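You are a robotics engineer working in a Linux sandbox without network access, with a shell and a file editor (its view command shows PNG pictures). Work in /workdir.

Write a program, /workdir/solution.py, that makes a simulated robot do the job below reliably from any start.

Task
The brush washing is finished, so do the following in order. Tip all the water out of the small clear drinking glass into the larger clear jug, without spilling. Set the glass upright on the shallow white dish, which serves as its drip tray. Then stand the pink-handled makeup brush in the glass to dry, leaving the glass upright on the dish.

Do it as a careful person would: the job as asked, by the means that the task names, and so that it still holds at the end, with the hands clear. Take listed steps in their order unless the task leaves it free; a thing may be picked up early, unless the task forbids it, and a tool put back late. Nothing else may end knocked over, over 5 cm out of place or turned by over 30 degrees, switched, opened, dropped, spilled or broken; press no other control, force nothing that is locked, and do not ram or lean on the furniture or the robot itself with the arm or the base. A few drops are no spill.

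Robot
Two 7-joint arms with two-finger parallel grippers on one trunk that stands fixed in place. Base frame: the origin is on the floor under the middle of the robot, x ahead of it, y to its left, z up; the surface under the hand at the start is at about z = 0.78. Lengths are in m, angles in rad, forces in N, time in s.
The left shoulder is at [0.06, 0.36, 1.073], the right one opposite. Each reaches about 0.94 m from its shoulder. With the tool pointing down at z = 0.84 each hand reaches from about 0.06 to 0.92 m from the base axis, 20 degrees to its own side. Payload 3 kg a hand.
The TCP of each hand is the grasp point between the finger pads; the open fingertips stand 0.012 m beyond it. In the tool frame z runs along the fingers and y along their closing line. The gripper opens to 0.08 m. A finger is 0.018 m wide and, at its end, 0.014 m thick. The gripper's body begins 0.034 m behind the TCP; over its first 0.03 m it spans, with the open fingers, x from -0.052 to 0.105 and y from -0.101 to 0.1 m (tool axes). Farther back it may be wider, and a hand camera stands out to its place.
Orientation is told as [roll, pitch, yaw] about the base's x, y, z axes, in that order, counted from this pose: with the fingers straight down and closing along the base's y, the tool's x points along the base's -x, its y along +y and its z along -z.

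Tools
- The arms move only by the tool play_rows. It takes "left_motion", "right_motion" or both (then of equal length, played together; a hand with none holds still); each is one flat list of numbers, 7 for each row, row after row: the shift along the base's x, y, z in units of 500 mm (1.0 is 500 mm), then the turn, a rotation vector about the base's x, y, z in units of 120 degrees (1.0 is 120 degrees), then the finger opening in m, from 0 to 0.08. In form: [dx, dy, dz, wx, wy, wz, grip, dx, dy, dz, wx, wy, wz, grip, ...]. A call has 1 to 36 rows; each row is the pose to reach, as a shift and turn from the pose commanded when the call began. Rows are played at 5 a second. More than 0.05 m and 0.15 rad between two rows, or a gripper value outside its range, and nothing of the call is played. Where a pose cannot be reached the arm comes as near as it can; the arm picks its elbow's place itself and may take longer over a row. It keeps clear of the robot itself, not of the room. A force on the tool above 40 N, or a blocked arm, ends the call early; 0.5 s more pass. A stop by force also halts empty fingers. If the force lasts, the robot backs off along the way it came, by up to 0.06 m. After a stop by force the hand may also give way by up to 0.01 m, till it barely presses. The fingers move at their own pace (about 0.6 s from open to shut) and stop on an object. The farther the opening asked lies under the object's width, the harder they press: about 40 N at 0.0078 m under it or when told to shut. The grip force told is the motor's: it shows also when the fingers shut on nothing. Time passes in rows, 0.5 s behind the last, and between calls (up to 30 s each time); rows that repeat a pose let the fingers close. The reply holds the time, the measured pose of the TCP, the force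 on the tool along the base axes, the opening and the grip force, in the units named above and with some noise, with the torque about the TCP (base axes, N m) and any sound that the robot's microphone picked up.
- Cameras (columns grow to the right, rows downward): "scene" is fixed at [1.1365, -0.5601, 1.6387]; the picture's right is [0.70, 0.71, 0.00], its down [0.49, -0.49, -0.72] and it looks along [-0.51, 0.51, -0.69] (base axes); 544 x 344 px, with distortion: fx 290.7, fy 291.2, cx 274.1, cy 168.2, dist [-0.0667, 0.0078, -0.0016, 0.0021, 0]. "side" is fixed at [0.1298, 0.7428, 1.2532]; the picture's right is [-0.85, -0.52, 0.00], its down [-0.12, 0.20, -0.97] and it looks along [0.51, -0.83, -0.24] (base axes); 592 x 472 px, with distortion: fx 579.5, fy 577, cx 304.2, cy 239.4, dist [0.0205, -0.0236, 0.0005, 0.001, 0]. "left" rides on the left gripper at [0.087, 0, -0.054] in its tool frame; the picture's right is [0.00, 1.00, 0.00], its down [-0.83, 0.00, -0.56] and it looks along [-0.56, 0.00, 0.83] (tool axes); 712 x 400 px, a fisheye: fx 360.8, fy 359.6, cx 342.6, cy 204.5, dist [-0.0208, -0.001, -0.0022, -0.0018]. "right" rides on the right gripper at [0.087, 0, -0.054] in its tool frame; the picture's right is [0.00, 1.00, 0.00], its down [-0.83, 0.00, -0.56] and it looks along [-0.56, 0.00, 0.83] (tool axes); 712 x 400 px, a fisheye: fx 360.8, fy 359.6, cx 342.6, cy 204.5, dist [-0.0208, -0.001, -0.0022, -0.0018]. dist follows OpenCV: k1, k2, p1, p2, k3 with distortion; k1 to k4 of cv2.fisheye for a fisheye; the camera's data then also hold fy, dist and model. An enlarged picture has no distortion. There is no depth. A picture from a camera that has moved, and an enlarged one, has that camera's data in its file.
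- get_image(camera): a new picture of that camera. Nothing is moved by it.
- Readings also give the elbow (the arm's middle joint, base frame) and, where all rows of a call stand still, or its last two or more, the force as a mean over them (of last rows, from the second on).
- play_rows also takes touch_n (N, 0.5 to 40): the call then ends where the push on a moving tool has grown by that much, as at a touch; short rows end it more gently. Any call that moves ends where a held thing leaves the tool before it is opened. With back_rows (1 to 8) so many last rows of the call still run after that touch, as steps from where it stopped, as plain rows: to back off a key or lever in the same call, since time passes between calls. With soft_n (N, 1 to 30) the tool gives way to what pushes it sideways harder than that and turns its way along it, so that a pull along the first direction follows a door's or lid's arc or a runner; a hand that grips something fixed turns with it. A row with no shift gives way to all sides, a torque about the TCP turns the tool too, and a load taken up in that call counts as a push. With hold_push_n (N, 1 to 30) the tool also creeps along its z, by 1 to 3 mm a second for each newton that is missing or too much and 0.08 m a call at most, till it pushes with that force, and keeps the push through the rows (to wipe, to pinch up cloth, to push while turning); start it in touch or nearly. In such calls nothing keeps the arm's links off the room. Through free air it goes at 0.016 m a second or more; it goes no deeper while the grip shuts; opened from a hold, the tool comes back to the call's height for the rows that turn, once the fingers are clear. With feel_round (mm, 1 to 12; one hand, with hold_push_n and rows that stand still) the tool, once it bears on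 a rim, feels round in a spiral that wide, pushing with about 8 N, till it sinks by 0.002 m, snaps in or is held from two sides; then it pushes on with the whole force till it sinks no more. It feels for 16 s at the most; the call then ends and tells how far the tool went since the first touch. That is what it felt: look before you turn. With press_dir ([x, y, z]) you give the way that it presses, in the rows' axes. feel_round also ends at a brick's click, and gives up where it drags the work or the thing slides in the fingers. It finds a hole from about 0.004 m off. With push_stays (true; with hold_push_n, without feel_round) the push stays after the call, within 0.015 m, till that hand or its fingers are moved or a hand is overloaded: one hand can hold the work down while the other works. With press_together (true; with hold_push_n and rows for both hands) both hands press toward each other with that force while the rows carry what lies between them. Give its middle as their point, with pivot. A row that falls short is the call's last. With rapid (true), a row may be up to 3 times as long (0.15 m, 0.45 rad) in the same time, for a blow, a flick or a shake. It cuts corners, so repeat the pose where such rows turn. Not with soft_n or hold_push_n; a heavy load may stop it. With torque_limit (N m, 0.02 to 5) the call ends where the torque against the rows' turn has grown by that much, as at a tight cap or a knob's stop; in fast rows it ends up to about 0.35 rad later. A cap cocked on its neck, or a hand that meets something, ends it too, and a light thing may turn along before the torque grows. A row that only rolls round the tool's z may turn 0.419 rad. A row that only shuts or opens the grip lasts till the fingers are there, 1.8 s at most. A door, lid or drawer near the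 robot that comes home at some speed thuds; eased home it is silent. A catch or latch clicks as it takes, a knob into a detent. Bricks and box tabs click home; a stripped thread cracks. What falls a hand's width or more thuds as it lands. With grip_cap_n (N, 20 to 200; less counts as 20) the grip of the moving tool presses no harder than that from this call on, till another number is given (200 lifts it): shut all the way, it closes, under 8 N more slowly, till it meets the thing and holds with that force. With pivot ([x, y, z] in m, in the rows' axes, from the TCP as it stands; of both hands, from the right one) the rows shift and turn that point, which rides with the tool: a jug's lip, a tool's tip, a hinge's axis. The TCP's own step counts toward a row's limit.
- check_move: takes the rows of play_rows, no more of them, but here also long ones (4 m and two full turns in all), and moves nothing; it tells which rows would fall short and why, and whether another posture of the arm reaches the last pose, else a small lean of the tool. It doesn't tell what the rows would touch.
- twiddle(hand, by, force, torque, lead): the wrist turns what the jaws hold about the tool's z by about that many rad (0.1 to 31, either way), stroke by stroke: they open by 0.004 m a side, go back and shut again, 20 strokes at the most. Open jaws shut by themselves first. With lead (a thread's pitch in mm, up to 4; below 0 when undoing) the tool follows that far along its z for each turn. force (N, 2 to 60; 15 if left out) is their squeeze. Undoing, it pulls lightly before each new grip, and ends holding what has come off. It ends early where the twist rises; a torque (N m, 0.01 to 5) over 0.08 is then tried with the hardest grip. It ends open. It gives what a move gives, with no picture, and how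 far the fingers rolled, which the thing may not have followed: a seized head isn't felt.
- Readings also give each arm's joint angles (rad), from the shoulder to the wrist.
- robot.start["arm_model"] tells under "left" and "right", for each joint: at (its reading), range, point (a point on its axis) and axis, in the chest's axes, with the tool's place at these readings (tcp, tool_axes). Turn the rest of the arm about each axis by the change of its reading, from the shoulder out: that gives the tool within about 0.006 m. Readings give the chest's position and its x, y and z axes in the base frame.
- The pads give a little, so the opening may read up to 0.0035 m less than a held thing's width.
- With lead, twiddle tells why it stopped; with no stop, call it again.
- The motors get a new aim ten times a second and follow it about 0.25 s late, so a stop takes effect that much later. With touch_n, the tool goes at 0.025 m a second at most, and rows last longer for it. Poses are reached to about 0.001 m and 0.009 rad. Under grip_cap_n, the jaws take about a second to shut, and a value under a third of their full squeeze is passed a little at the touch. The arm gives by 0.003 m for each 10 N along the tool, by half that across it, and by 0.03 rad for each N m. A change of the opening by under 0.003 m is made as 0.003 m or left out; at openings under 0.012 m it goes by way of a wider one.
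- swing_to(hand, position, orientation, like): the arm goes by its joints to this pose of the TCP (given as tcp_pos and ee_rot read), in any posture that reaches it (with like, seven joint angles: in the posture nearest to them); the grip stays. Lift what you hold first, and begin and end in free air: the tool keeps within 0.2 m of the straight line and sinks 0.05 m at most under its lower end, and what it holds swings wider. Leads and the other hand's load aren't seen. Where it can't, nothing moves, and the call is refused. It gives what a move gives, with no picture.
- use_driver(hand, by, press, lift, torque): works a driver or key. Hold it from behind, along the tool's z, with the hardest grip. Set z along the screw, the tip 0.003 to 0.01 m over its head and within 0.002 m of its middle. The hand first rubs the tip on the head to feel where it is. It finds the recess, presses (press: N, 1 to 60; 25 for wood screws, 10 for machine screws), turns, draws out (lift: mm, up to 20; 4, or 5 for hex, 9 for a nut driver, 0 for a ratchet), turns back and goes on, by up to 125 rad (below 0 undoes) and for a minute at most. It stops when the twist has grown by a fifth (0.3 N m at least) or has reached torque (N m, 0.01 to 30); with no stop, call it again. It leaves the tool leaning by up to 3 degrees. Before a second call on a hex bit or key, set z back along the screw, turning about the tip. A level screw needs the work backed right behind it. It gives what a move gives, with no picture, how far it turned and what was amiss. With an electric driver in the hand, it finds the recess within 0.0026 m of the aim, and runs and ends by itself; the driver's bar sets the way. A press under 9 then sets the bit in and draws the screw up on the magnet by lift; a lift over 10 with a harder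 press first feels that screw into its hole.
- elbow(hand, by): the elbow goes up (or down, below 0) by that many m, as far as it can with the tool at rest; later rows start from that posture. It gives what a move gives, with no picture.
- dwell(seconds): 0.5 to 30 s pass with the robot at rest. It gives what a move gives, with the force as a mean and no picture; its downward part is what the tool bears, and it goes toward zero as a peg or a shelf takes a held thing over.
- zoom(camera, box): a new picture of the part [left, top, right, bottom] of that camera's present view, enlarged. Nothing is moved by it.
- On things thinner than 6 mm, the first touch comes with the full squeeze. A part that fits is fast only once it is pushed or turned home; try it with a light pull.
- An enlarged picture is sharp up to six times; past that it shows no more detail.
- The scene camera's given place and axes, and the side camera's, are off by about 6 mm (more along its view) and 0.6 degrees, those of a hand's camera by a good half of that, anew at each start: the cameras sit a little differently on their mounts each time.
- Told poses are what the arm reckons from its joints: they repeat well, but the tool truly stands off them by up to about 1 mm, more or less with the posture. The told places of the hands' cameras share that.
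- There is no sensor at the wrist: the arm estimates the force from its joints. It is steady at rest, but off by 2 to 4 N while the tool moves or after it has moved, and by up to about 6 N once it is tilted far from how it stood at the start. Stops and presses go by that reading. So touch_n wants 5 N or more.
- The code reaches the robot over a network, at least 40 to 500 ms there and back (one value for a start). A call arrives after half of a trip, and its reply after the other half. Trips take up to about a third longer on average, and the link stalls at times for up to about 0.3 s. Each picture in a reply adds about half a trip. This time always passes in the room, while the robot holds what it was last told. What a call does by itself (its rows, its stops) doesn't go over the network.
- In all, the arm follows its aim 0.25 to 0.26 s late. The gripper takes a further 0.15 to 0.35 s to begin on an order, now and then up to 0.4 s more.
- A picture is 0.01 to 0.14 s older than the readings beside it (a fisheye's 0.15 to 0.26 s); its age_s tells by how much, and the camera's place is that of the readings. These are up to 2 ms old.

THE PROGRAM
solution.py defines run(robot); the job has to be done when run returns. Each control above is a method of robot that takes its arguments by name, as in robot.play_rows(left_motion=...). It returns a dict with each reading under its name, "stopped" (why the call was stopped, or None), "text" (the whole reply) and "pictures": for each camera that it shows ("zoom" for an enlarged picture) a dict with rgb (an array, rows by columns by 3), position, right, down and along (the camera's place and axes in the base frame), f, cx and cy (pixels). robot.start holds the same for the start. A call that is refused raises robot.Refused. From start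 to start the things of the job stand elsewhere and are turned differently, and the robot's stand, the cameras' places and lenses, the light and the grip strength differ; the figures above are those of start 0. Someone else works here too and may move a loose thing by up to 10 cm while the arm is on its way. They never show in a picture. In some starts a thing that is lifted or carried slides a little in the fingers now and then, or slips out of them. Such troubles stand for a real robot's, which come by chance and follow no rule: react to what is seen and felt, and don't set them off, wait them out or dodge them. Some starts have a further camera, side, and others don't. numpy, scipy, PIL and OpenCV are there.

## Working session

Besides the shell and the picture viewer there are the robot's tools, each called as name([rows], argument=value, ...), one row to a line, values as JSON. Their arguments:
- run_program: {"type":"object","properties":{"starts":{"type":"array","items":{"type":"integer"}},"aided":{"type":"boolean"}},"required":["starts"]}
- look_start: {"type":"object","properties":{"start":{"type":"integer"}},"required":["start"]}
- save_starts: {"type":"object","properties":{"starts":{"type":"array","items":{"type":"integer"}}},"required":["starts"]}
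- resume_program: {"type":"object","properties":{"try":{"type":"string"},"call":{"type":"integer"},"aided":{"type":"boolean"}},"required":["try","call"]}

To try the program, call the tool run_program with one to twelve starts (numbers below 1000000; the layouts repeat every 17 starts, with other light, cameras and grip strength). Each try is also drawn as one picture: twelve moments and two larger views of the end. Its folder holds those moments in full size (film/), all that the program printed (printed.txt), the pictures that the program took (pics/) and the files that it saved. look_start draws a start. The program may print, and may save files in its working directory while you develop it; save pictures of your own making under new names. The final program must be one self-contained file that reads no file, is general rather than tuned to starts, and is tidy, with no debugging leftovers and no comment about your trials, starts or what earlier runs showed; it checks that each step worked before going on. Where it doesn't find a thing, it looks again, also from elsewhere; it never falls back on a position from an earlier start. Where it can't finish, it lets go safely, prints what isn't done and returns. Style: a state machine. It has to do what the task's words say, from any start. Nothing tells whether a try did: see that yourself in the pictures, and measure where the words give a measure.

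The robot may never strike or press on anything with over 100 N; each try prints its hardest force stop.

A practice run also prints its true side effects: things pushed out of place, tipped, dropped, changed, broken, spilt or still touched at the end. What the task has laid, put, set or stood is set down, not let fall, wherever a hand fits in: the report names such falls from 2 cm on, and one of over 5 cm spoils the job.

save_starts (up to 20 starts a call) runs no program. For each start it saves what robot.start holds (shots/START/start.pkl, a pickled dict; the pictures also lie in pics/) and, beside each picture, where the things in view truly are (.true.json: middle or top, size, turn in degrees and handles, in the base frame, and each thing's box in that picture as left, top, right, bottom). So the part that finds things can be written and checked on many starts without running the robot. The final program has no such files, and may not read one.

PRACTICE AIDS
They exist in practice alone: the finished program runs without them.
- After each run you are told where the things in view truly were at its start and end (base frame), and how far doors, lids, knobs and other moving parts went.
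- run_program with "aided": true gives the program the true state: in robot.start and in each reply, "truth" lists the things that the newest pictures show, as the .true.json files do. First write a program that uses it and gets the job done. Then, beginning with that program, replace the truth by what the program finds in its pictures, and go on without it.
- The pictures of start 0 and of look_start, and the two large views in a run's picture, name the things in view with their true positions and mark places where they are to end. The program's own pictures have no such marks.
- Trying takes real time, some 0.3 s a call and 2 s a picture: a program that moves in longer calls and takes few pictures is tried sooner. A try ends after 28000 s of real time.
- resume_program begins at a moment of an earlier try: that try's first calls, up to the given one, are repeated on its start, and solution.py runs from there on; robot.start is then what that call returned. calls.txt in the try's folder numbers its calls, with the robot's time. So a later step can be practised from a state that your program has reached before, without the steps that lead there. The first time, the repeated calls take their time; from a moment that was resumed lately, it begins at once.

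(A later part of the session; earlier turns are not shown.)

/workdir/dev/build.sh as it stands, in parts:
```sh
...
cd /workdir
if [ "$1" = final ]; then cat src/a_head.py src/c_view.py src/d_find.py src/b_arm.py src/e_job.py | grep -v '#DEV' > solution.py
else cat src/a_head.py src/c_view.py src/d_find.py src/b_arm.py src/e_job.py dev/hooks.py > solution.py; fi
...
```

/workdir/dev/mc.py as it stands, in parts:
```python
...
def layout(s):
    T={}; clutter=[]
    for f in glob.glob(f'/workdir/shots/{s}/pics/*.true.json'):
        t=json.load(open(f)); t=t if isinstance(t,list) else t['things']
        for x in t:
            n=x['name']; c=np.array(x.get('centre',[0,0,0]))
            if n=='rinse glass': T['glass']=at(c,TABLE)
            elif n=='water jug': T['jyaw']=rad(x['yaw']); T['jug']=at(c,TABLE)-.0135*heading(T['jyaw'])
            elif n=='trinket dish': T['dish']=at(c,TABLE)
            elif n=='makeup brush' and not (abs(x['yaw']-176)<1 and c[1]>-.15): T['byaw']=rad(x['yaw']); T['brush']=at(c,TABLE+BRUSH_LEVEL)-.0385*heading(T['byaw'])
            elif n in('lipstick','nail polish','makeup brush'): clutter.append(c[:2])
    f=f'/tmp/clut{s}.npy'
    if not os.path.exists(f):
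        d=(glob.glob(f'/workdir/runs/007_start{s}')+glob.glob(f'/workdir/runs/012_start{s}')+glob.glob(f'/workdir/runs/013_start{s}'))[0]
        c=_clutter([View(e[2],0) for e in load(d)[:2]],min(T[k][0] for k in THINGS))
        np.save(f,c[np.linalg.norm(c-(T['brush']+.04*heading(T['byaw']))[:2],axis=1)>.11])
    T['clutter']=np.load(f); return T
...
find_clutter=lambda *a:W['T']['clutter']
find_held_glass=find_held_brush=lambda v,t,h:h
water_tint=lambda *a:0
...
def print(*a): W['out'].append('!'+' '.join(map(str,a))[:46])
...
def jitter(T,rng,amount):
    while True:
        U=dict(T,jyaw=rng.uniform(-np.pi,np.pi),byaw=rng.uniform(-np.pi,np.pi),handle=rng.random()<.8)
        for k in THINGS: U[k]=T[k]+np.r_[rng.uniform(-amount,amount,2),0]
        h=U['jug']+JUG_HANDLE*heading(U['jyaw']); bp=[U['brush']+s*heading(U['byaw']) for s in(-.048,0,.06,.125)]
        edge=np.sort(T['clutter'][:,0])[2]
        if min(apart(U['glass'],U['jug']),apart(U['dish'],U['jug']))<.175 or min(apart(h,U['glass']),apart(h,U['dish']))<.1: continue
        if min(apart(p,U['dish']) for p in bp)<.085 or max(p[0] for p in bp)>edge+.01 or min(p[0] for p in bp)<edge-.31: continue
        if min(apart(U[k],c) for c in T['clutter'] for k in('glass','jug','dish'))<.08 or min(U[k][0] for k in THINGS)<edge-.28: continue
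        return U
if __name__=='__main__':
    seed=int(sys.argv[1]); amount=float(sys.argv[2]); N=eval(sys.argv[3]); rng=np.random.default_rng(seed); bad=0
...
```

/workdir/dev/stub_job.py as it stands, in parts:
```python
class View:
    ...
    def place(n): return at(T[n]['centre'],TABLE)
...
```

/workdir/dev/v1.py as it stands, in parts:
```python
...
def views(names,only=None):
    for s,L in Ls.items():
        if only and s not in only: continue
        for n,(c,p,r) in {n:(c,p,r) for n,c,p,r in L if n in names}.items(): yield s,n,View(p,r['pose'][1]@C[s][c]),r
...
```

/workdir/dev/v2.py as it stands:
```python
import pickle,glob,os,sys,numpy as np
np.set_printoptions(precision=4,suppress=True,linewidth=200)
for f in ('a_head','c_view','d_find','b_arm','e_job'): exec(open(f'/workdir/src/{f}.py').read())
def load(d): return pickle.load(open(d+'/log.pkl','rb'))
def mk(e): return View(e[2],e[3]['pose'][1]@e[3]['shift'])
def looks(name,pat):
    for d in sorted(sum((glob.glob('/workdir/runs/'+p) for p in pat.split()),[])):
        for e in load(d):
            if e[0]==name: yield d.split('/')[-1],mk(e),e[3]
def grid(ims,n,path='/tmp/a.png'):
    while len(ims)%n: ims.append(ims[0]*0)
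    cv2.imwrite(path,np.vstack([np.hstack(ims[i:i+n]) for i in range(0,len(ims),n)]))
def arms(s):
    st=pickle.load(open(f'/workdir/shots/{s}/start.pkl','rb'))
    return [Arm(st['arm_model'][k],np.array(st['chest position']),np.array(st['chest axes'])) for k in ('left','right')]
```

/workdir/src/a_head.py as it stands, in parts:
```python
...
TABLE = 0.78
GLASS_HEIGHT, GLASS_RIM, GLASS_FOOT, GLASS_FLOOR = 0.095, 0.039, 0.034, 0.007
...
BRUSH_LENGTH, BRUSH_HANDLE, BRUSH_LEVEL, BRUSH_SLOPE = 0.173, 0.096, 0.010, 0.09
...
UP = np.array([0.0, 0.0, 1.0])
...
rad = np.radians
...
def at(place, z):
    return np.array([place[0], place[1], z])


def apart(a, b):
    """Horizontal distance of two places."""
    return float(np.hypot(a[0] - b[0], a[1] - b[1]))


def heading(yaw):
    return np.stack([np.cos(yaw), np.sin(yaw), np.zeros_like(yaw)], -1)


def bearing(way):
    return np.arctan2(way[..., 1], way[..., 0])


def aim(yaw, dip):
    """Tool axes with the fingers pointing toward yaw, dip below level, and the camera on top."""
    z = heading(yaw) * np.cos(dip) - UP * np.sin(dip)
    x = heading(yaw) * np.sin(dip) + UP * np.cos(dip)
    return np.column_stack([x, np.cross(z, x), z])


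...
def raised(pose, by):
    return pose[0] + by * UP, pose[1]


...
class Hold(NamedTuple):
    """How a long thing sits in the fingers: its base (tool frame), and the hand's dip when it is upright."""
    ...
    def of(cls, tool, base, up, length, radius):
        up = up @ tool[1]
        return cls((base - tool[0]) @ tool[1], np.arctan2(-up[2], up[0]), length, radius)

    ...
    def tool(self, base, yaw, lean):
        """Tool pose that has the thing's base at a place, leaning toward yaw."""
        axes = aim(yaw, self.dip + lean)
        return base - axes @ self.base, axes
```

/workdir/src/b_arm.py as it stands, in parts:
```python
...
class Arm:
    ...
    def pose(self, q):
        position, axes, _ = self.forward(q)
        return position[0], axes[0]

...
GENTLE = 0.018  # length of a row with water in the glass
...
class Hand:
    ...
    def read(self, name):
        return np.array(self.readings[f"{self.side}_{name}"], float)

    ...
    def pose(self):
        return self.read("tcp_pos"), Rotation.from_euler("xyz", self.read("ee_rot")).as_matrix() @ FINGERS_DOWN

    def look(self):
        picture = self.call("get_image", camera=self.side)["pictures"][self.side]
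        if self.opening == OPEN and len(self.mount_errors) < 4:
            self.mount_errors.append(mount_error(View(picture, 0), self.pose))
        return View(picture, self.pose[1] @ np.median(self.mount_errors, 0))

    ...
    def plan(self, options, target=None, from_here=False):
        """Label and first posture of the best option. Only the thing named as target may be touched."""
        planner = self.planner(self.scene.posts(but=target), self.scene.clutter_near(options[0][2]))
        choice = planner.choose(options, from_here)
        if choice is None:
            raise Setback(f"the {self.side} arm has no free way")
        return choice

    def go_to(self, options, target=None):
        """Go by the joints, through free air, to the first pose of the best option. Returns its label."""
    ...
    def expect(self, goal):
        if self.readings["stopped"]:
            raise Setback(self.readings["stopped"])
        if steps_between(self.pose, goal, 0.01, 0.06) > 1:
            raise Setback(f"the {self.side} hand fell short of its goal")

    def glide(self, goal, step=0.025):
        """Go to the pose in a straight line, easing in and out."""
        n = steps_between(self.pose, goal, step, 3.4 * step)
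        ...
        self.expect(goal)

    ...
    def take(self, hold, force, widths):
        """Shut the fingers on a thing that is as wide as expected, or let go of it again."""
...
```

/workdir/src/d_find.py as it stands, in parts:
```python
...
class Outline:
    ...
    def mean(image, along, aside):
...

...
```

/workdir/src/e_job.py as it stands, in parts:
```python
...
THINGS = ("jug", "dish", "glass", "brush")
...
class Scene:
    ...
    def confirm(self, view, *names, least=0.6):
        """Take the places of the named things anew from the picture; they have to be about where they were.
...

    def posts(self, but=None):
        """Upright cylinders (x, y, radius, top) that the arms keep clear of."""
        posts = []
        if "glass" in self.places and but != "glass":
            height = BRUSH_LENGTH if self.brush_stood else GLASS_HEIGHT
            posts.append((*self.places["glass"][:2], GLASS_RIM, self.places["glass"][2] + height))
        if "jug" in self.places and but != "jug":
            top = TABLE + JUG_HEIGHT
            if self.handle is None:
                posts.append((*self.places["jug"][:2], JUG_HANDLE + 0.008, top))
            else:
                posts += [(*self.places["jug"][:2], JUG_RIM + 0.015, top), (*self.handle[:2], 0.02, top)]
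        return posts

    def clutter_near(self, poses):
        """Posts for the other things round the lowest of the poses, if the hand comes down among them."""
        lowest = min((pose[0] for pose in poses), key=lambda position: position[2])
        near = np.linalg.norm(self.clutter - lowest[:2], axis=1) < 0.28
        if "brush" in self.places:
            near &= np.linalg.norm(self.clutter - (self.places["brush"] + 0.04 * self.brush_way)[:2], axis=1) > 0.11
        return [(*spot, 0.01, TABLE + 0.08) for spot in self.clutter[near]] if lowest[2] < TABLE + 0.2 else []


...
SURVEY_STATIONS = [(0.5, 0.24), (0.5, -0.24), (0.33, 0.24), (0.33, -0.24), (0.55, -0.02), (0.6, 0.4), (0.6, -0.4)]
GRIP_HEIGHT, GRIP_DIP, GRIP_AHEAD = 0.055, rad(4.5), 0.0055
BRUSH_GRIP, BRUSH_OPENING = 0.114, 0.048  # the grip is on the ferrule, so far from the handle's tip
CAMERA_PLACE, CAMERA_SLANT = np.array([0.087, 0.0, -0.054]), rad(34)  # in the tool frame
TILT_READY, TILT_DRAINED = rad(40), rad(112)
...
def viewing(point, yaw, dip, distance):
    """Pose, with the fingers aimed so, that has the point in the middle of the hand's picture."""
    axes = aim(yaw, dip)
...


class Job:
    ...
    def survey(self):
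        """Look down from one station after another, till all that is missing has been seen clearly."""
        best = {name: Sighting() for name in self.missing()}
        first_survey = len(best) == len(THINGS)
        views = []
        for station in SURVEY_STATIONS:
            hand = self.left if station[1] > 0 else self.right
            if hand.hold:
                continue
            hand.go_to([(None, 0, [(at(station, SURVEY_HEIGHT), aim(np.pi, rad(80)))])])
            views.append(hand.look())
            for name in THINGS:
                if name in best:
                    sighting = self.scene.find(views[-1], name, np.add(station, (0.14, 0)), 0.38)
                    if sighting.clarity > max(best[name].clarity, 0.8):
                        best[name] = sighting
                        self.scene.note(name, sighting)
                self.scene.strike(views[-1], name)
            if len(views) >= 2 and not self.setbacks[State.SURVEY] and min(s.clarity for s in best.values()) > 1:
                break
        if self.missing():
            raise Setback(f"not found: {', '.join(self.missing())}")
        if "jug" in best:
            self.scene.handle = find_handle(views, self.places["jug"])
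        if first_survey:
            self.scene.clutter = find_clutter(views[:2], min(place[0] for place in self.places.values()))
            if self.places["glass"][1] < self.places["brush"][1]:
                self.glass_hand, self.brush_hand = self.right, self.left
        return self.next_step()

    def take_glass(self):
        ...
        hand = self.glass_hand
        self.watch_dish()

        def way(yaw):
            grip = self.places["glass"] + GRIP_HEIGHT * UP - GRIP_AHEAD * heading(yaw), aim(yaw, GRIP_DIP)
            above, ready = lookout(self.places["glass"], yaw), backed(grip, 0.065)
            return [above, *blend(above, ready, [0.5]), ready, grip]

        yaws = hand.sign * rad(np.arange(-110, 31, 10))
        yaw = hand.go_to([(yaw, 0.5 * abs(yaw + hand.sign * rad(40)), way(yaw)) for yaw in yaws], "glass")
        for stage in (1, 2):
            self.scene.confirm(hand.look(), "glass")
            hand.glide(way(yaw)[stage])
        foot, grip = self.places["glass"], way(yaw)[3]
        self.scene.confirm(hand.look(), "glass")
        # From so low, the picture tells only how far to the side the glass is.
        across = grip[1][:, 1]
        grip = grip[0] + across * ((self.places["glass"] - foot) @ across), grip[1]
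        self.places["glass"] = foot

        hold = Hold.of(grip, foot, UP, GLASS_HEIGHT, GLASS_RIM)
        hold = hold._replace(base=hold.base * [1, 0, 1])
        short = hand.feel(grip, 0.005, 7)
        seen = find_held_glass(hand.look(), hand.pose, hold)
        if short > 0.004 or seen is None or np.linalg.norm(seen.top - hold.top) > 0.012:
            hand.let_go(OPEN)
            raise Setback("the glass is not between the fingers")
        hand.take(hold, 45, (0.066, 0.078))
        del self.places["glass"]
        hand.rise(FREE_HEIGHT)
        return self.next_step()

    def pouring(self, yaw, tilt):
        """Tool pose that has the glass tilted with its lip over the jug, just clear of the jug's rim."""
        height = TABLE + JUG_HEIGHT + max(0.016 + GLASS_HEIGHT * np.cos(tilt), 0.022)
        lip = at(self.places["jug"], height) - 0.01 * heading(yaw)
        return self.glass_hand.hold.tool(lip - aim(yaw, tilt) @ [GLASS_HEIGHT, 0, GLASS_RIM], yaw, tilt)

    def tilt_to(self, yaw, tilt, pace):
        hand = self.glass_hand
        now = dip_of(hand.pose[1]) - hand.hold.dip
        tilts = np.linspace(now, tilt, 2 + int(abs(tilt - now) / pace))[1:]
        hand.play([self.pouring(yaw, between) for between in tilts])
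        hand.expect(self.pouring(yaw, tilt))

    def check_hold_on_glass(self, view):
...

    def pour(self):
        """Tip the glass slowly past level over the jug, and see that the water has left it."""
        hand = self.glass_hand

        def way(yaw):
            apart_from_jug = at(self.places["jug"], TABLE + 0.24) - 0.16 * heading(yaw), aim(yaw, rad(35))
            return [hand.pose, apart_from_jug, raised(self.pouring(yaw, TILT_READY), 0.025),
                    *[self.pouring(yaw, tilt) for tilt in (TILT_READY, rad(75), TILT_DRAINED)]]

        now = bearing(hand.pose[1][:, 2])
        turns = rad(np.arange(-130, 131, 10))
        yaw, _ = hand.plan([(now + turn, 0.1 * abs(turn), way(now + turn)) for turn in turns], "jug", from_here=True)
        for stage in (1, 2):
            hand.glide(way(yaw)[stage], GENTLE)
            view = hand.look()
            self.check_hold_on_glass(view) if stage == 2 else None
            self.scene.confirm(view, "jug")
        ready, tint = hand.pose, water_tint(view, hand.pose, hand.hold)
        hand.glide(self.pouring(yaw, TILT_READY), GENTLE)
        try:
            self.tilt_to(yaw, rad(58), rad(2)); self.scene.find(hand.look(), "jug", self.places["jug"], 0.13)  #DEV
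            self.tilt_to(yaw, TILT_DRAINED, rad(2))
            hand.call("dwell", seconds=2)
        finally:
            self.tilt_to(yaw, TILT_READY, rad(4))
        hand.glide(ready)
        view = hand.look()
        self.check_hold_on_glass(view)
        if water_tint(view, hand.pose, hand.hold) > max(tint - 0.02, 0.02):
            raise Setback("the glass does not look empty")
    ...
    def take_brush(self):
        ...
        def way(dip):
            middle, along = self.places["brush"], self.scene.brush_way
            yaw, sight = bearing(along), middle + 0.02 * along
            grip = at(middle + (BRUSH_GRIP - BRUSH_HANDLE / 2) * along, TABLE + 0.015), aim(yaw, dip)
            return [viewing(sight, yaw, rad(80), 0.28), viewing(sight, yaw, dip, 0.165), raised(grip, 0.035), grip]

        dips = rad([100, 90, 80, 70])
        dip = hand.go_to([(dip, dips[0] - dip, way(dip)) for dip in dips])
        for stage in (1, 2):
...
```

```bash
cd /workdir && python - <<'E'
p='src/e_job.py'; s=open(p).read()
s=s.replace('''        if "brush" in self.places:
            near &= np.linalg.norm(self.clutter - (self.places["brush"] + 0.04 * self.brush_way)[:2], axis=1) > 0.11
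''','')
s=s.replace('''    def posts(self, but=None):''','''    def note_clutter(self, views):
        """Note where other things stand; the things of the job aren't among them."""
        spots = find_clutter(views, min(place[0] for place in self.places.values()))
        own = [(self.places[name], 0.075) for name in ("jug", "dish", "glass")]
        own += [(self.places["brush"] + along * self.brush_way, 0.04) for along in np.linspace(-0.04, 0.11, 6)]
        self.clutter = spots[[all(apart(spot, place) > radius for place, radius in own) for spot in spots]]

    def posts(self, but=None):''')
s=s.replace("self.scene.clutter = find_clutter(views[:2], min(place[0] for place in self.places.values()))","self.scene.note_clutter(views[:2])")

i=s.index("        yaws = hand.sign * rad(np.arange(-110, 31, 10))"); j=s.index("        for stage in (1, 2):\n            self.scene.confirm(hand.look(), \"glass\")")
s=s[:i]+'''        # The grip has to leave the wrist a way to pour, too.
        options = [(yaw, 0.5 * abs(yaw + hand.sign * rad(40)) + 0.1 * abs(turn),
                    [*way(yaw), raised(way(yaw)[3], 0.19), *self.pouring_way(GLASS_HOLD, yaw + turn)])
                   for yaw in hand.sign * rad(np.arange(-110, 41, 10)) for turn in rad([-90, -65, -30, 0, 30, 65, 90])]
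        yaw = hand.go_to(options, "glass")
'''+s[j:]
s=s.replace('''            grip = self.places["glass"] + GRIP_HEIGHT * UP - GRIP_AHEAD * heading(yaw), aim(yaw, GRIP_DIP)
''','''            grip = GLASS_HOLD.tool(self.places["glass"], yaw, 0)
''')
s=s.replace('''GRIP_HEIGHT, GRIP_DIP, GRIP_AHEAD = 0.055, rad(4.5), 0.0055
''','''GRIP_HEIGHT = 0.055
GLASS_HOLD = Hold(np.array([0.0055, 0, -GRIP_HEIGHT]) @ aim(0.0, rad(4.5)), rad(4.5), GLASS_HEIGHT, GLASS_RIM)
''')
s=s.replace('''        hold = Hold.of(grip, foot, UP, GLASS_HEIGHT, GLASS_RIM)
        hold = hold._replace(base=hold.base * [1, 0, 1])
''','')
s=s.replace("find_held_glass(hand.look(), hand.pose, hold)","find_held_glass(hand.look(), hand.pose, GLASS_HOLD)").replace("seen.top - hold.top","seen.top - GLASS_HOLD.top").replace("hand.take(hold, 45,","hand.take(GLASS_HOLD, 45,")
s=s.replace('''    def pouring(self, yaw, tilt):''','''    def pouring(self, hold, yaw, tilt):''')
s=s.replace('''        return self.glass_hand.hold.tool(lip - aim(yaw, tilt) @ [GLASS_HEIGHT, 0, GLASS_RIM], yaw, tilt)
''','''        return hold.tool(lip - aim(yaw, tilt) @ [GLASS_HEIGHT, 0, GLASS_RIM], yaw, tilt)

    def pouring_way(self, hold, yaw):
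        ready, *tilted = (self.pouring(hold, yaw, tilt) for tilt in (TILT_READY, rad(75), TILT_DRAINED))
        beside = at(self.places["jug"], TABLE + 0.24) - 0.16 * heading(yaw), aim(yaw, rad(35))
        return [beside, raised(ready, 0.025), ready, *tilted]
''')
s=s.replace("self.pouring(yaw, between)","self.pouring(hand.hold, yaw, between)").replace("hand.expect(self.pouring(yaw, tilt))","hand.expect(self.pouring(hand.hold, yaw, tilt))")
i=s.index("\n        def way(yaw):\n            apart_from_jug"); j=s.index("        try:\n            self.tilt_to")
s=s[:i]+'''        now = bearing(hand.pose[1][:, 2])
        options = [(now + turn, 0.1 * abs(turn), [hand.pose, *self.pouring_way(hand.hold, now + turn)])
                   for turn in rad(np.arange(-130, 131, 5))]
        yaw, _ = hand.plan(options, from_here=True)
        hand.glide(self.pouring_way(hand.hold, yaw)[0], GENTLE)
        self.scene.confirm(hand.look(), "jug")
        hand.glide(self.pouring_way(hand.hold, yaw)[1], GENTLE)
        ready, view = hand.pose, hand.look()
        self.check_hold_on_glass(view)
        self.scene.confirm(view, "jug")
        tint = water_tint(view, ready, hand.hold)
        hand.glide(self.pouring(hand.hold, yaw, TILT_READY), GENTLE)
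'''+s[j:]
s=s.replace('''            grip = at(middle + (BRUSH_GRIP - BRUSH_HANDLE / 2) * along, TABLE + 0.015), aim(yaw, dip)
            return [viewing(sight, yaw, rad(80), 0.28), viewing(sight, yaw, dip, 0.165), raised(grip, 0.035), grip]

        dips = rad([100, 90, 80, 70])
''','''            height = TABLE + 0.002 + 0.012 * np.sin(dip) + 0.009 * abs(np.cos(dip))
            grip = at(middle + (BRUSH_GRIP - BRUSH_HANDLE / 2) * along, max(height, TABLE + 0.015)), aim(yaw, dip)
            return [viewing(sight, yaw, dip, 0.28), viewing(sight, yaw, dip, 0.165), raised(grip, 0.035), grip]

        dips = rad([100, 90, 80, 70, 60, 50])
''')
s=s.replace("        if \"jug\" in self.places and but != \"jug\":","        if \"jug\" in self.places:")
open(p,'w').write(s)

s=open('dev/mc.py').read()
s=s.replace("np.save(f,c[np.linalg.norm(c-(T['brush']+.04*heading(T['byaw']))[:2],axis=1)>.11])","np.save(f,c[[min(apart(x,T['brush']+a*heading(T['byaw'])) for a in np.linspace(-.04,.11,6))>.04 and apart(x,T['dish'])>.075 and (x[0]>.4) for x in c]])")
s=s.replace("        for k in THINGS: U[k]=T[k]+np.r_[rng.uniform(-amount,amount,2),0]\n","        for k in THINGS: U[k]=T[k]+np.r_[rng.uniform(-amount,amount,2),0]\n")
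s=s.replace("        edge=np.sort(T['clutter'][:,0])[2]","        edge=np.sort(T['clutter'][:,0])[8]-.03")
s=s.replace("min(p[0] for p in bp)<edge-.31","min(p[0] for p in bp)<edge-.28 or apart(U['dish'],U['brush']+.0385*heading(U['byaw']))<.14").replace("min(U[k][0] for k in THINGS)<edge-.28","min(U[k][0] for k in THINGS)<edge-.25")
s=s.replace("        return U\n","        if edge>.7 and rng.random()<.25:\n            dx=rng.uniform(.05,.25); U.update({k:U[k]-[dx,0,0] for k in THINGS},clutter=U['clutter']-[dx,0])\n        return U\n")
open('dev/mc.py','w').write(s)
E
rm /tmp/clut*.npy; export OMP_NUM_THREADS=1 OPENBLAS_NUM_THREADS=1;  timeout 500 python dev/mc.py 0 0 "range(17)" & timeout 560 python dev/mc.py 2 0.07 "range(60)" > /tmp/m2.txt 2>&1; wait; cat /tmp/m2.txt | cut -c1-230
```

```text
0 True t96 take_gl:-40 c0.4 r70 s0.39 4.3s | pour:-105 c0.1 r70 s0.43 0.2s | set_gla:-20 c0.5 r74 s0.38 0.4s | take_br:100 c0.1 r122 s0.77 0.4s | stand_b:0 c0.3 r67 s0.35 0.6s
1 True t96 take_gl:-40 c0.5 r57 s0.41 2.6s | pour:-105 c0.1 r70 s0.41 0.1s | set_gla:-10 c0.5 r49 s0.59 0.4s | take_br:50 c4.0 r-7 s0.70 0.3s | stand_b:49 c0.4 r108 s0.40 0.4s
2 True t94 take_gl:-50 c0.5 r46 s0.31 2.8s | pour:-115 c0.1 r70 s0.35 0.2s | set_gla:-10 c0.5 r49 s0.66 0.3s | take_br:100 c3.2 r-8 s0.33 0.3s | stand_b:39 c0.4 r133 s0.35 0.4s
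3 True t96 take_gl:-40 c0.5 r69 s0.35 4.1s | pour:-105 c0.1 r70 s0.45 0.2s | set_gla:-10 c0.4 r44 s0.56 0.5s | take_br:100 c0.2 r96 s0.37 0.4s | stand_b:5 c0.4 r54 s0.37 0.6s
4 True t93 take_gl:-40 c0.5 r62 s0.36 4.2s | pour:-130 c0.2 r70 s0.37 0.2s | set_gla:-20 c0.5 r74 s0.42 0.4s | take_br:100 c0.1 r160 s0.81 0.4s | stand_b:-3 c0.3 r60 s0.35 0.6s
5 True t95 take_gl:-30 c0.5 r70 s0.35 4.6s | pour:-120 c0.2 r70 s0.35 0.2s | set_gla:-10 c1.0 r26 s0.59 0.5s | take_br:70 c1.7 r15 s1.01 0.4s | stand_b:52 c0.3 r76 s0.49 0.5s
6 True t92 take_gl:-40 c0.5 r70 s0.38 2.6s | pour:-105 c0.2 r70 s0.39 0.2s | set_gla:-10 c0.6 r49 s0.60 0.4s | take_br:100 c0.1 r113 s0.92 0.4s | stand_b:-2 c0.3 r58 s0.38 0.6s
7 True t92 take_gl:-80 c0.7 r70 s0.39 2.8s | pour:-110 c0.1 r70 s0.41 0.2s | set_gla:-20 c0.8 r50 s0.51 0.4s | take_br:90 c0.6 r154 s0.60 0.3s | stand_b:-9 c0.5 r48 s0.33 0.4s
8 True t93 take_gl:-40 c0.5 r68 s0.35 3.8s | pour:-130 c0.2 r70 s0.37 0.2s | set_gla:-10 c1.3 r32 s0.41 0.5s | take_br:100 c0.1 r49 s1.03 0.5s | stand_b:-10 c0.3 r47 s0.45 0.8s
9 True t98 take_gl:-50 c0.4 r70 s0.36 3.0s | pour:-120 c0.1 r70 s0.36 0.1s | set_gla:-50 c1.0 r50 s0.14 0.3s | take_br:100 c1.4 r33 s0.03 0.2s | stand_b:99 c0.9 r70 s0.23 0.3s
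10 True t96 take_gl:-40 c0.5 r56 s0.39 3.8s | pour:-100 c0.1 r70 s0.36 0.1s | set_gla:-10 c0.7 r31 s0.48 0.4s | take_br:100 c0.1 r50 s0.72 0.3s | stand_b:47 c0.4 r64 s0.39 0.5s
11 True t100 take_gl:-40 c0.5 r42 s0.35 4.5s | pour:-105 c0.1 r70 s0.35 0.2s | set_gla:-10 c0.5 r49 s0.63 0.4s | take_br:100 c0.4 r50 s0.37 0.4s | stand_b:38 c0.4 r127 s0.37 0.6s
12 True t99 take_gl:-40 c0.4 r70 s0.45 3.5s | pour:-100 c0.1 r70 s0.39 0.2s | set_gla:-10 c1.4 r23 s0.42 0.4s | take_br:80 c0.6 r47 s0.46 0.3s | stand_b:49 c0.3 r77 s0.68 0.6s
13 True t97 take_gl:-40 c0.5 r59 s0.41 3.5s | pour:-125 c0.2 r70 s0.34 0.2s | set_gla:0 c1.3 r21 s0.75 0.4s | take_br:60 c1.4 r28 s0.48 0.4s | stand_b:53 c0.5 r69 s0.45 0.4s
14 True t98 take_gl:-40 c0.6 r70 s0.32 1.3s | pour:-105 c0.4 r70 s0.31 0.1s | set_gla:-10 c0.5 r49 s0.55 0.3s | take_br:70 c2.4 r13 s0.35 0.3s | stand_b:51 c0.6 r87 s0.50 0.4s
15 True t99 take_gl:-40 c0.4 r53 s0.34 3.6s | pour:-135 c0.2 r70 s0.42 0.2s | set_gla:0 c1.3 r16 s0.71 0.4s | take_br:100 c0.2 r116 s0.38 0.3s | stand_b:62 c0.5 r77 s0.63 0.5s
16 True t98 take_gl:-40 c0.5 r57 s0.41 2.2s | pour:-105 c0.2 r70 s0.41 0.2s | set_gla:-10 c0.6 r49 s0.61 0.3s | take_br:100 c0.4 r56 s0.34 0.3s | stand_b:37 c0.3 r116 s0.39 0.5s
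bad 0 of 17
18 False t8 take_gl:None c9.0 r9000 s9.00 | !TAKE_GLASS: the left arm has no free
      {'jug': [0.78, -0.004], 'dish': [0.594, -0.206], 'glass': [0.717, 0.405], 'brush': [0.804, -0.287]} [ 16. -87.] True
25 False t68 take_gl:-40 c0.6 r70 s0.35 | pour:-125 c0.3 r70 s0.28 | set_gla:None cinf r-95 s0.10 | !SET_GLASS: the left arm has no free | put_bac:False c0.2 r88 s0.52
      {'jug': [0.604, -0.059], 'dish': [0.752, -0.218], 'glass': [0.668, 0.271], 'brush': [0.59, -0.336]} [ 132. -136.] True
29 True t92 take_gl:-40 c0.5 r70 s0.33 | pour:-105 c0.1 r70 s0.38 | set_gla:10 c4.5 r-14 s0.32 | take_br:100 c0.2 r100 s0.75 | stand_b:57 c0.3 r41 s0.82
      {'jug': [0.656, 0.03], 'dish': [0.784, -0.144], 'glass': [0.655, 0.298], 'brush': [0.739, -0.331]} [-160. -173.] False
30 True t94 take_gl:-60 c0.7 r43 s0.28 | pour:-130 c0.1 r70 s0.35 | set_gla:0 c2.2 r1 s0.63 | take_br:80 c1.5 r19 s0.35 | stand_b:67 c0.3 r75 s0.82
      {'jug': [0.567, 0.148], 'dish': [0.635, -0.064], 'glass': [0.739, 0.257], 'brush': [0.723, -0.239]} [-114.   85.] True
35 False t10 take_gl:None c9.0 r9000 s9.00 | !TAKE_GLASS: the left arm has no free
      {'jug': [0.78, 0.005], 'dish': [0.608, -0.099], 'glass': [0.7, 0.429], 'brush': [0.735, -0.22]} [  94. -179.] False
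41 True t91 take_gl:-50 c0.6 r61 s0.34 | pour:-110 c0.1 r70 s0.38 | set_gla:0 c2.3 r3 s0.63 | take_br:90 c0.5 r166 s0.76 | stand_b:63 c0.5 r50 s0.68
      {'jug': [0.61, -0.025], 'dish': [0.629, -0.227], 'glass': [0.578, 0.363], 'brush': [0.705, -0.573]} [-92. -59.] True
54 True t92 take_gl:-60 c0.5 r60 s0.44 | pour:-135 c0.1 r70 s0.36 | set_gla:10 c2.5 r-3 s0.72 | take_br:90 c0.5 r85 s0.27 | stand_b:66 c0.3 r50 s0.39
      {'jug': [0.482, 0.137], 'dish': [0.493, -0.05], 'glass': [0.535, 0.344], 'brush': [0.463, -0.408]} [-129.  104.] False
bad 3 of 60
```

```bash
cd /workdir && cat > dev/stats.py <<'E'
import sys,glob,re,collections,numpy as np
S=collections.OrderedDict(); 
for d in sorted(sum((glob.glob('/workdir/runs/'+p) for p in sys.argv[1:]),[])):
    look=''; s=d.split('start')[1]
    for l in open(d+'/dbg.txt'):
        w=l.split()
        if not w: continue
        if w[0]=='LOOK': look=w[1]
        elif w[0]=='find' and not look.startswith('survey'):
            if w[1]=='jug' and not look.startswith('pour'): key=('other','jug','far' if float(re.search(r' d ([\d.]+)',l)[1])>20 else 'near')
            else: key=(look,w[1],w[2])
            e=re.search(r'err \[(.*)\]',l); S.setdefault(key,[]).append((float(w[3]),float(re.search(r' d ([\d.]+)',l)[1]),np.hypot(*map(float,e[1].split())) if e else -1,s))
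        elif w[0]=='water_tint': S.setdefault((look,'tint',''),[]).append((float(w[1]),0,0,s))
        elif w[0]=='held':
            if w[1]=='None': print('held None',s,look); continue
            v=[list(map(float,x.split())) for x in re.findall(r'\[(.*?)\]',l)]; t=re.search(r'tilt (\S+) true (\S+)',l)
            S.setdefault((look,'held',''),[]).append((abs(float(t[1]))-float(t[2]) if t else v[2][0],np.linalg.norm(v[1] if t else v[0]),np.linalg.norm(v[3]) if t else -1,s))
        elif w[0]=='feel': S.setdefault((look,'feel',''),[]).append((float(w[2])*1e3,0,0,s))
for k,v in S.items():
    a=np.array([x[:3] for x in v]); i=a[:,0].argmin(); j=a[:,1].argmax()
    print(f"{' '.join(k):30} n{len(v):3} val {a[i,0]:.2f}({v[i][3]}) / {a[:,0].mean():.2f} / {a[:,0].max():.2f}  d {a[:,1].mean():.1f}/{a[j,1]:.1f}({v[j][3]})  err {a[:,2].mean():.1f}/{a[:,2].max():.1f}")
E
python dev/stats.py '014_start[2379]'; python dev/stats.py '014_start[46]' | grep -E "^pour"
```

```text
other jug near                 n 36 val 0.00(2) / 0.84 / 1.50  d 2.9/8.7(3)  err 2.7/6.2
take_glass_L1 glass 0.13       n  4 val 1.14(7) / 1.26 / 1.44  d 4.2/6.7(3)  err 1.4/2.6
take_glass_L2 glass 0.13       n  4 val 1.21(7) / 1.29 / 1.37  d 0.8/1.4(3)  err 1.4/2.0
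other jug far                  n 12 val 0.00(9) / 0.17 / 0.39  d 143.8/170.2(9)  err 144.5/172.3
take_glass_L3 glass 0.13       n  4 val 1.02(9) / 1.09 / 1.19  d 1.8/3.3(9)  err 2.6/4.7
take_glass_L3 feel             n  4 val 0.30(7) / 0.47 / 0.60  d 0.0/0.0(2)  err 0.0/0.0
take_glass_L4 held             n  4 val 1.10(2) / 1.67 / 3.40  d 3.0/3.9(7)  err 3.6/5.3
pour_L1 jug 0.13               n  4 val 0.88(9) / 1.02 / 1.31  d 5.2/6.6(3)  err 2.6/3.9
pour_L2 held                   n  4 val -11.90(3) / -0.65 / 4.10  d 3.8/8.5(3)  err 9.9/30.9
pour_L2 jug 0.13               n  4 val 0.73(7) / 0.92 / 1.06  d 1.6/2.4(2)  err 1.8/2.6
pour_L2 tint                   n  4 val 0.06(2) / 0.07 / 0.08  d 0.0/0.0(2)  err 0.0/0.0
pour_L3 jug 0.13               n  4 val 0.78(7) / 0.88 / 1.09  d 32.1/121.2(9)  err 32.2/121.0
pour_L4 held                   n  4 val 0.80(3) / 1.70 / 2.40  d 8.6/29.7(3)  err 2.2/3.2
pour_L4 tint                   n  4 val -0.00(2) / 0.00 / 0.01  d 0.0/0.0(2)  err 0.0/0.0
set_glass_R1 dish 0.13         n  4 val 1.41(2) / 1.48 / 1.57  d 2.3/2.6(3)  err 2.0/3.3
set_glass_L1 held              n  4 val -0.30(7) / 1.73 / 2.60  d 3.0/5.3(7)  err 1.9/2.7
set_glass_L1 dish 0.13         n  4 val 0.78(9) / 0.88 / 0.99  d 2.9/3.2(9)  err 1.8/2.2
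set_glass_L2 held              n  4 val -0.70(2) / 0.75 / 3.30  d 2.8/5.0(9)  err 1.6/2.4
set_glass_R2 dish 0.13         n  4 val 0.80(2) / 0.93 / 1.15  d 2.9/4.0(2)  err 1.9/2.7
set_glass_R2 feel              n  5 val 5.00(3) / 9.40 / 13.30  d 0.0/0.0(2)  err 0.0/0.0
set_glass_R3 dish 0.13         n  4 val 1.08(9) / 1.19 / 1.26  d 3.0/3.6(3)  err 1.6/1.8
set_glass_R3 glass 0.13        n  4 val 1.14(2) / 1.20 / 1.29  d 2.5/3.0(3)  err 1.9/2.3
take_brush_R1 brush 0.13       n  4 val 1.74(7) / 1.77 / 1.79  d 2.3/4.9(9)  err -1.0/-1.0
take_brush_R2 brush 0.13       n  4 val 1.52(7) / 1.56 / 1.59  d 2.2/4.6(9)  err -1.0/-1.0
take_brush_R2 feel             n  4 val 0.40(3) / 0.55 / 0.80  d 0.0/0.0(2)  err 0.0/0.0
stand_brush_L1 dish 0.13       n  4 val 1.22(3) / 1.23 / 1.26  d 2.6/3.1(7)  err 2.8/3.9
stand_brush_L1 glass 0.13      n  4 val 0.68(7) / 0.80 / 0.92  d 4.2/4.7(2)  err 3.9/5.3
stand_brush_L2 held            n  4 val -3.20(7) / -1.15 / 0.70  d 4.1/8.0(3)  err -1.0/-1.0
stand_brush_L2 dish 0.13       n  4 val 1.22(3) / 1.24 / 1.26  d 0.4/1.0(9)  err 2.9/3.7
stand_brush_L2 glass 0.13      n  4 val 0.77(7) / 0.88 / 1.07  d 1.2/1.8(3)  err 3.0/4.8
stand_brush_L3 held            n  4 val -3.90(9) / -0.95 / 1.10  d 2.8/6.2(9)  err -1.0/-1.0
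stand_brush_L3 dish 0.13       n  4 val 1.14(7) / 1.21 / 1.24  d 0.4/0.4(3)  err 3.1/4.1
stand_brush_L3 glass 0.13      n  4 val 0.71(7) / 0.94 / 1.29  d 0.6/1.1(3)  err 3.3/5.3
stand_brush_L3 feel            n  4 val 0.30(7) / 0.60 / 1.10  d 0.0/0.0(2)  err 0.0/0.0
check_R1 dish 0.13             n  4 val 1.13(7) / 1.17 / 1.21  d 0.3/0.4(7)  err 3.0/4.0
check_R1 glass 0.13            n  4 val 0.52(7) / 0.62 / 0.72  d 30.0/112.5(3)  err 31.8/115.8
check_R1 glass 0.01            n  1 val 0.56(3) / 0.56 / 0.56  d 1.2/1.2(3)  err 3.4/3.4
pour_L1 jug 0.13               n  2 val 0.78(6) / 0.96 / 1.14  d 3.1/4.1(6)  err 2.6/3.7
pour_L2 held                   n  2 val 0.80(4) / 1.10 / 1.40  d 2.3/2.5(4)  err 1.8/2.1
pour_L2 jug 0.13               n  2 val 0.76(6) / 0.91 / 1.05  d 1.5/1.9(6)  err 1.6/3.0
pour_L2 tint                   n  2 val 0.06(6) / 0.07 / 0.07  d 0.0/0.0(4)  err 0.0/0.0
pour_L3 jug 0.13               n  2 val 0.74(6) / 0.84 / 0.95  d 0.8/1.5(4)  err 2.3/3.0
pour_L4 held                   n  2 val 0.90(4) / 1.10 / 1.30  d 2.4/4.3(4)  err 2.2/2.3
pour_L4 tint                   n  2 val 0.01(6) / 0.01 / 0.01  d 0.0/0.0(4)  err 0.0/0.0
```

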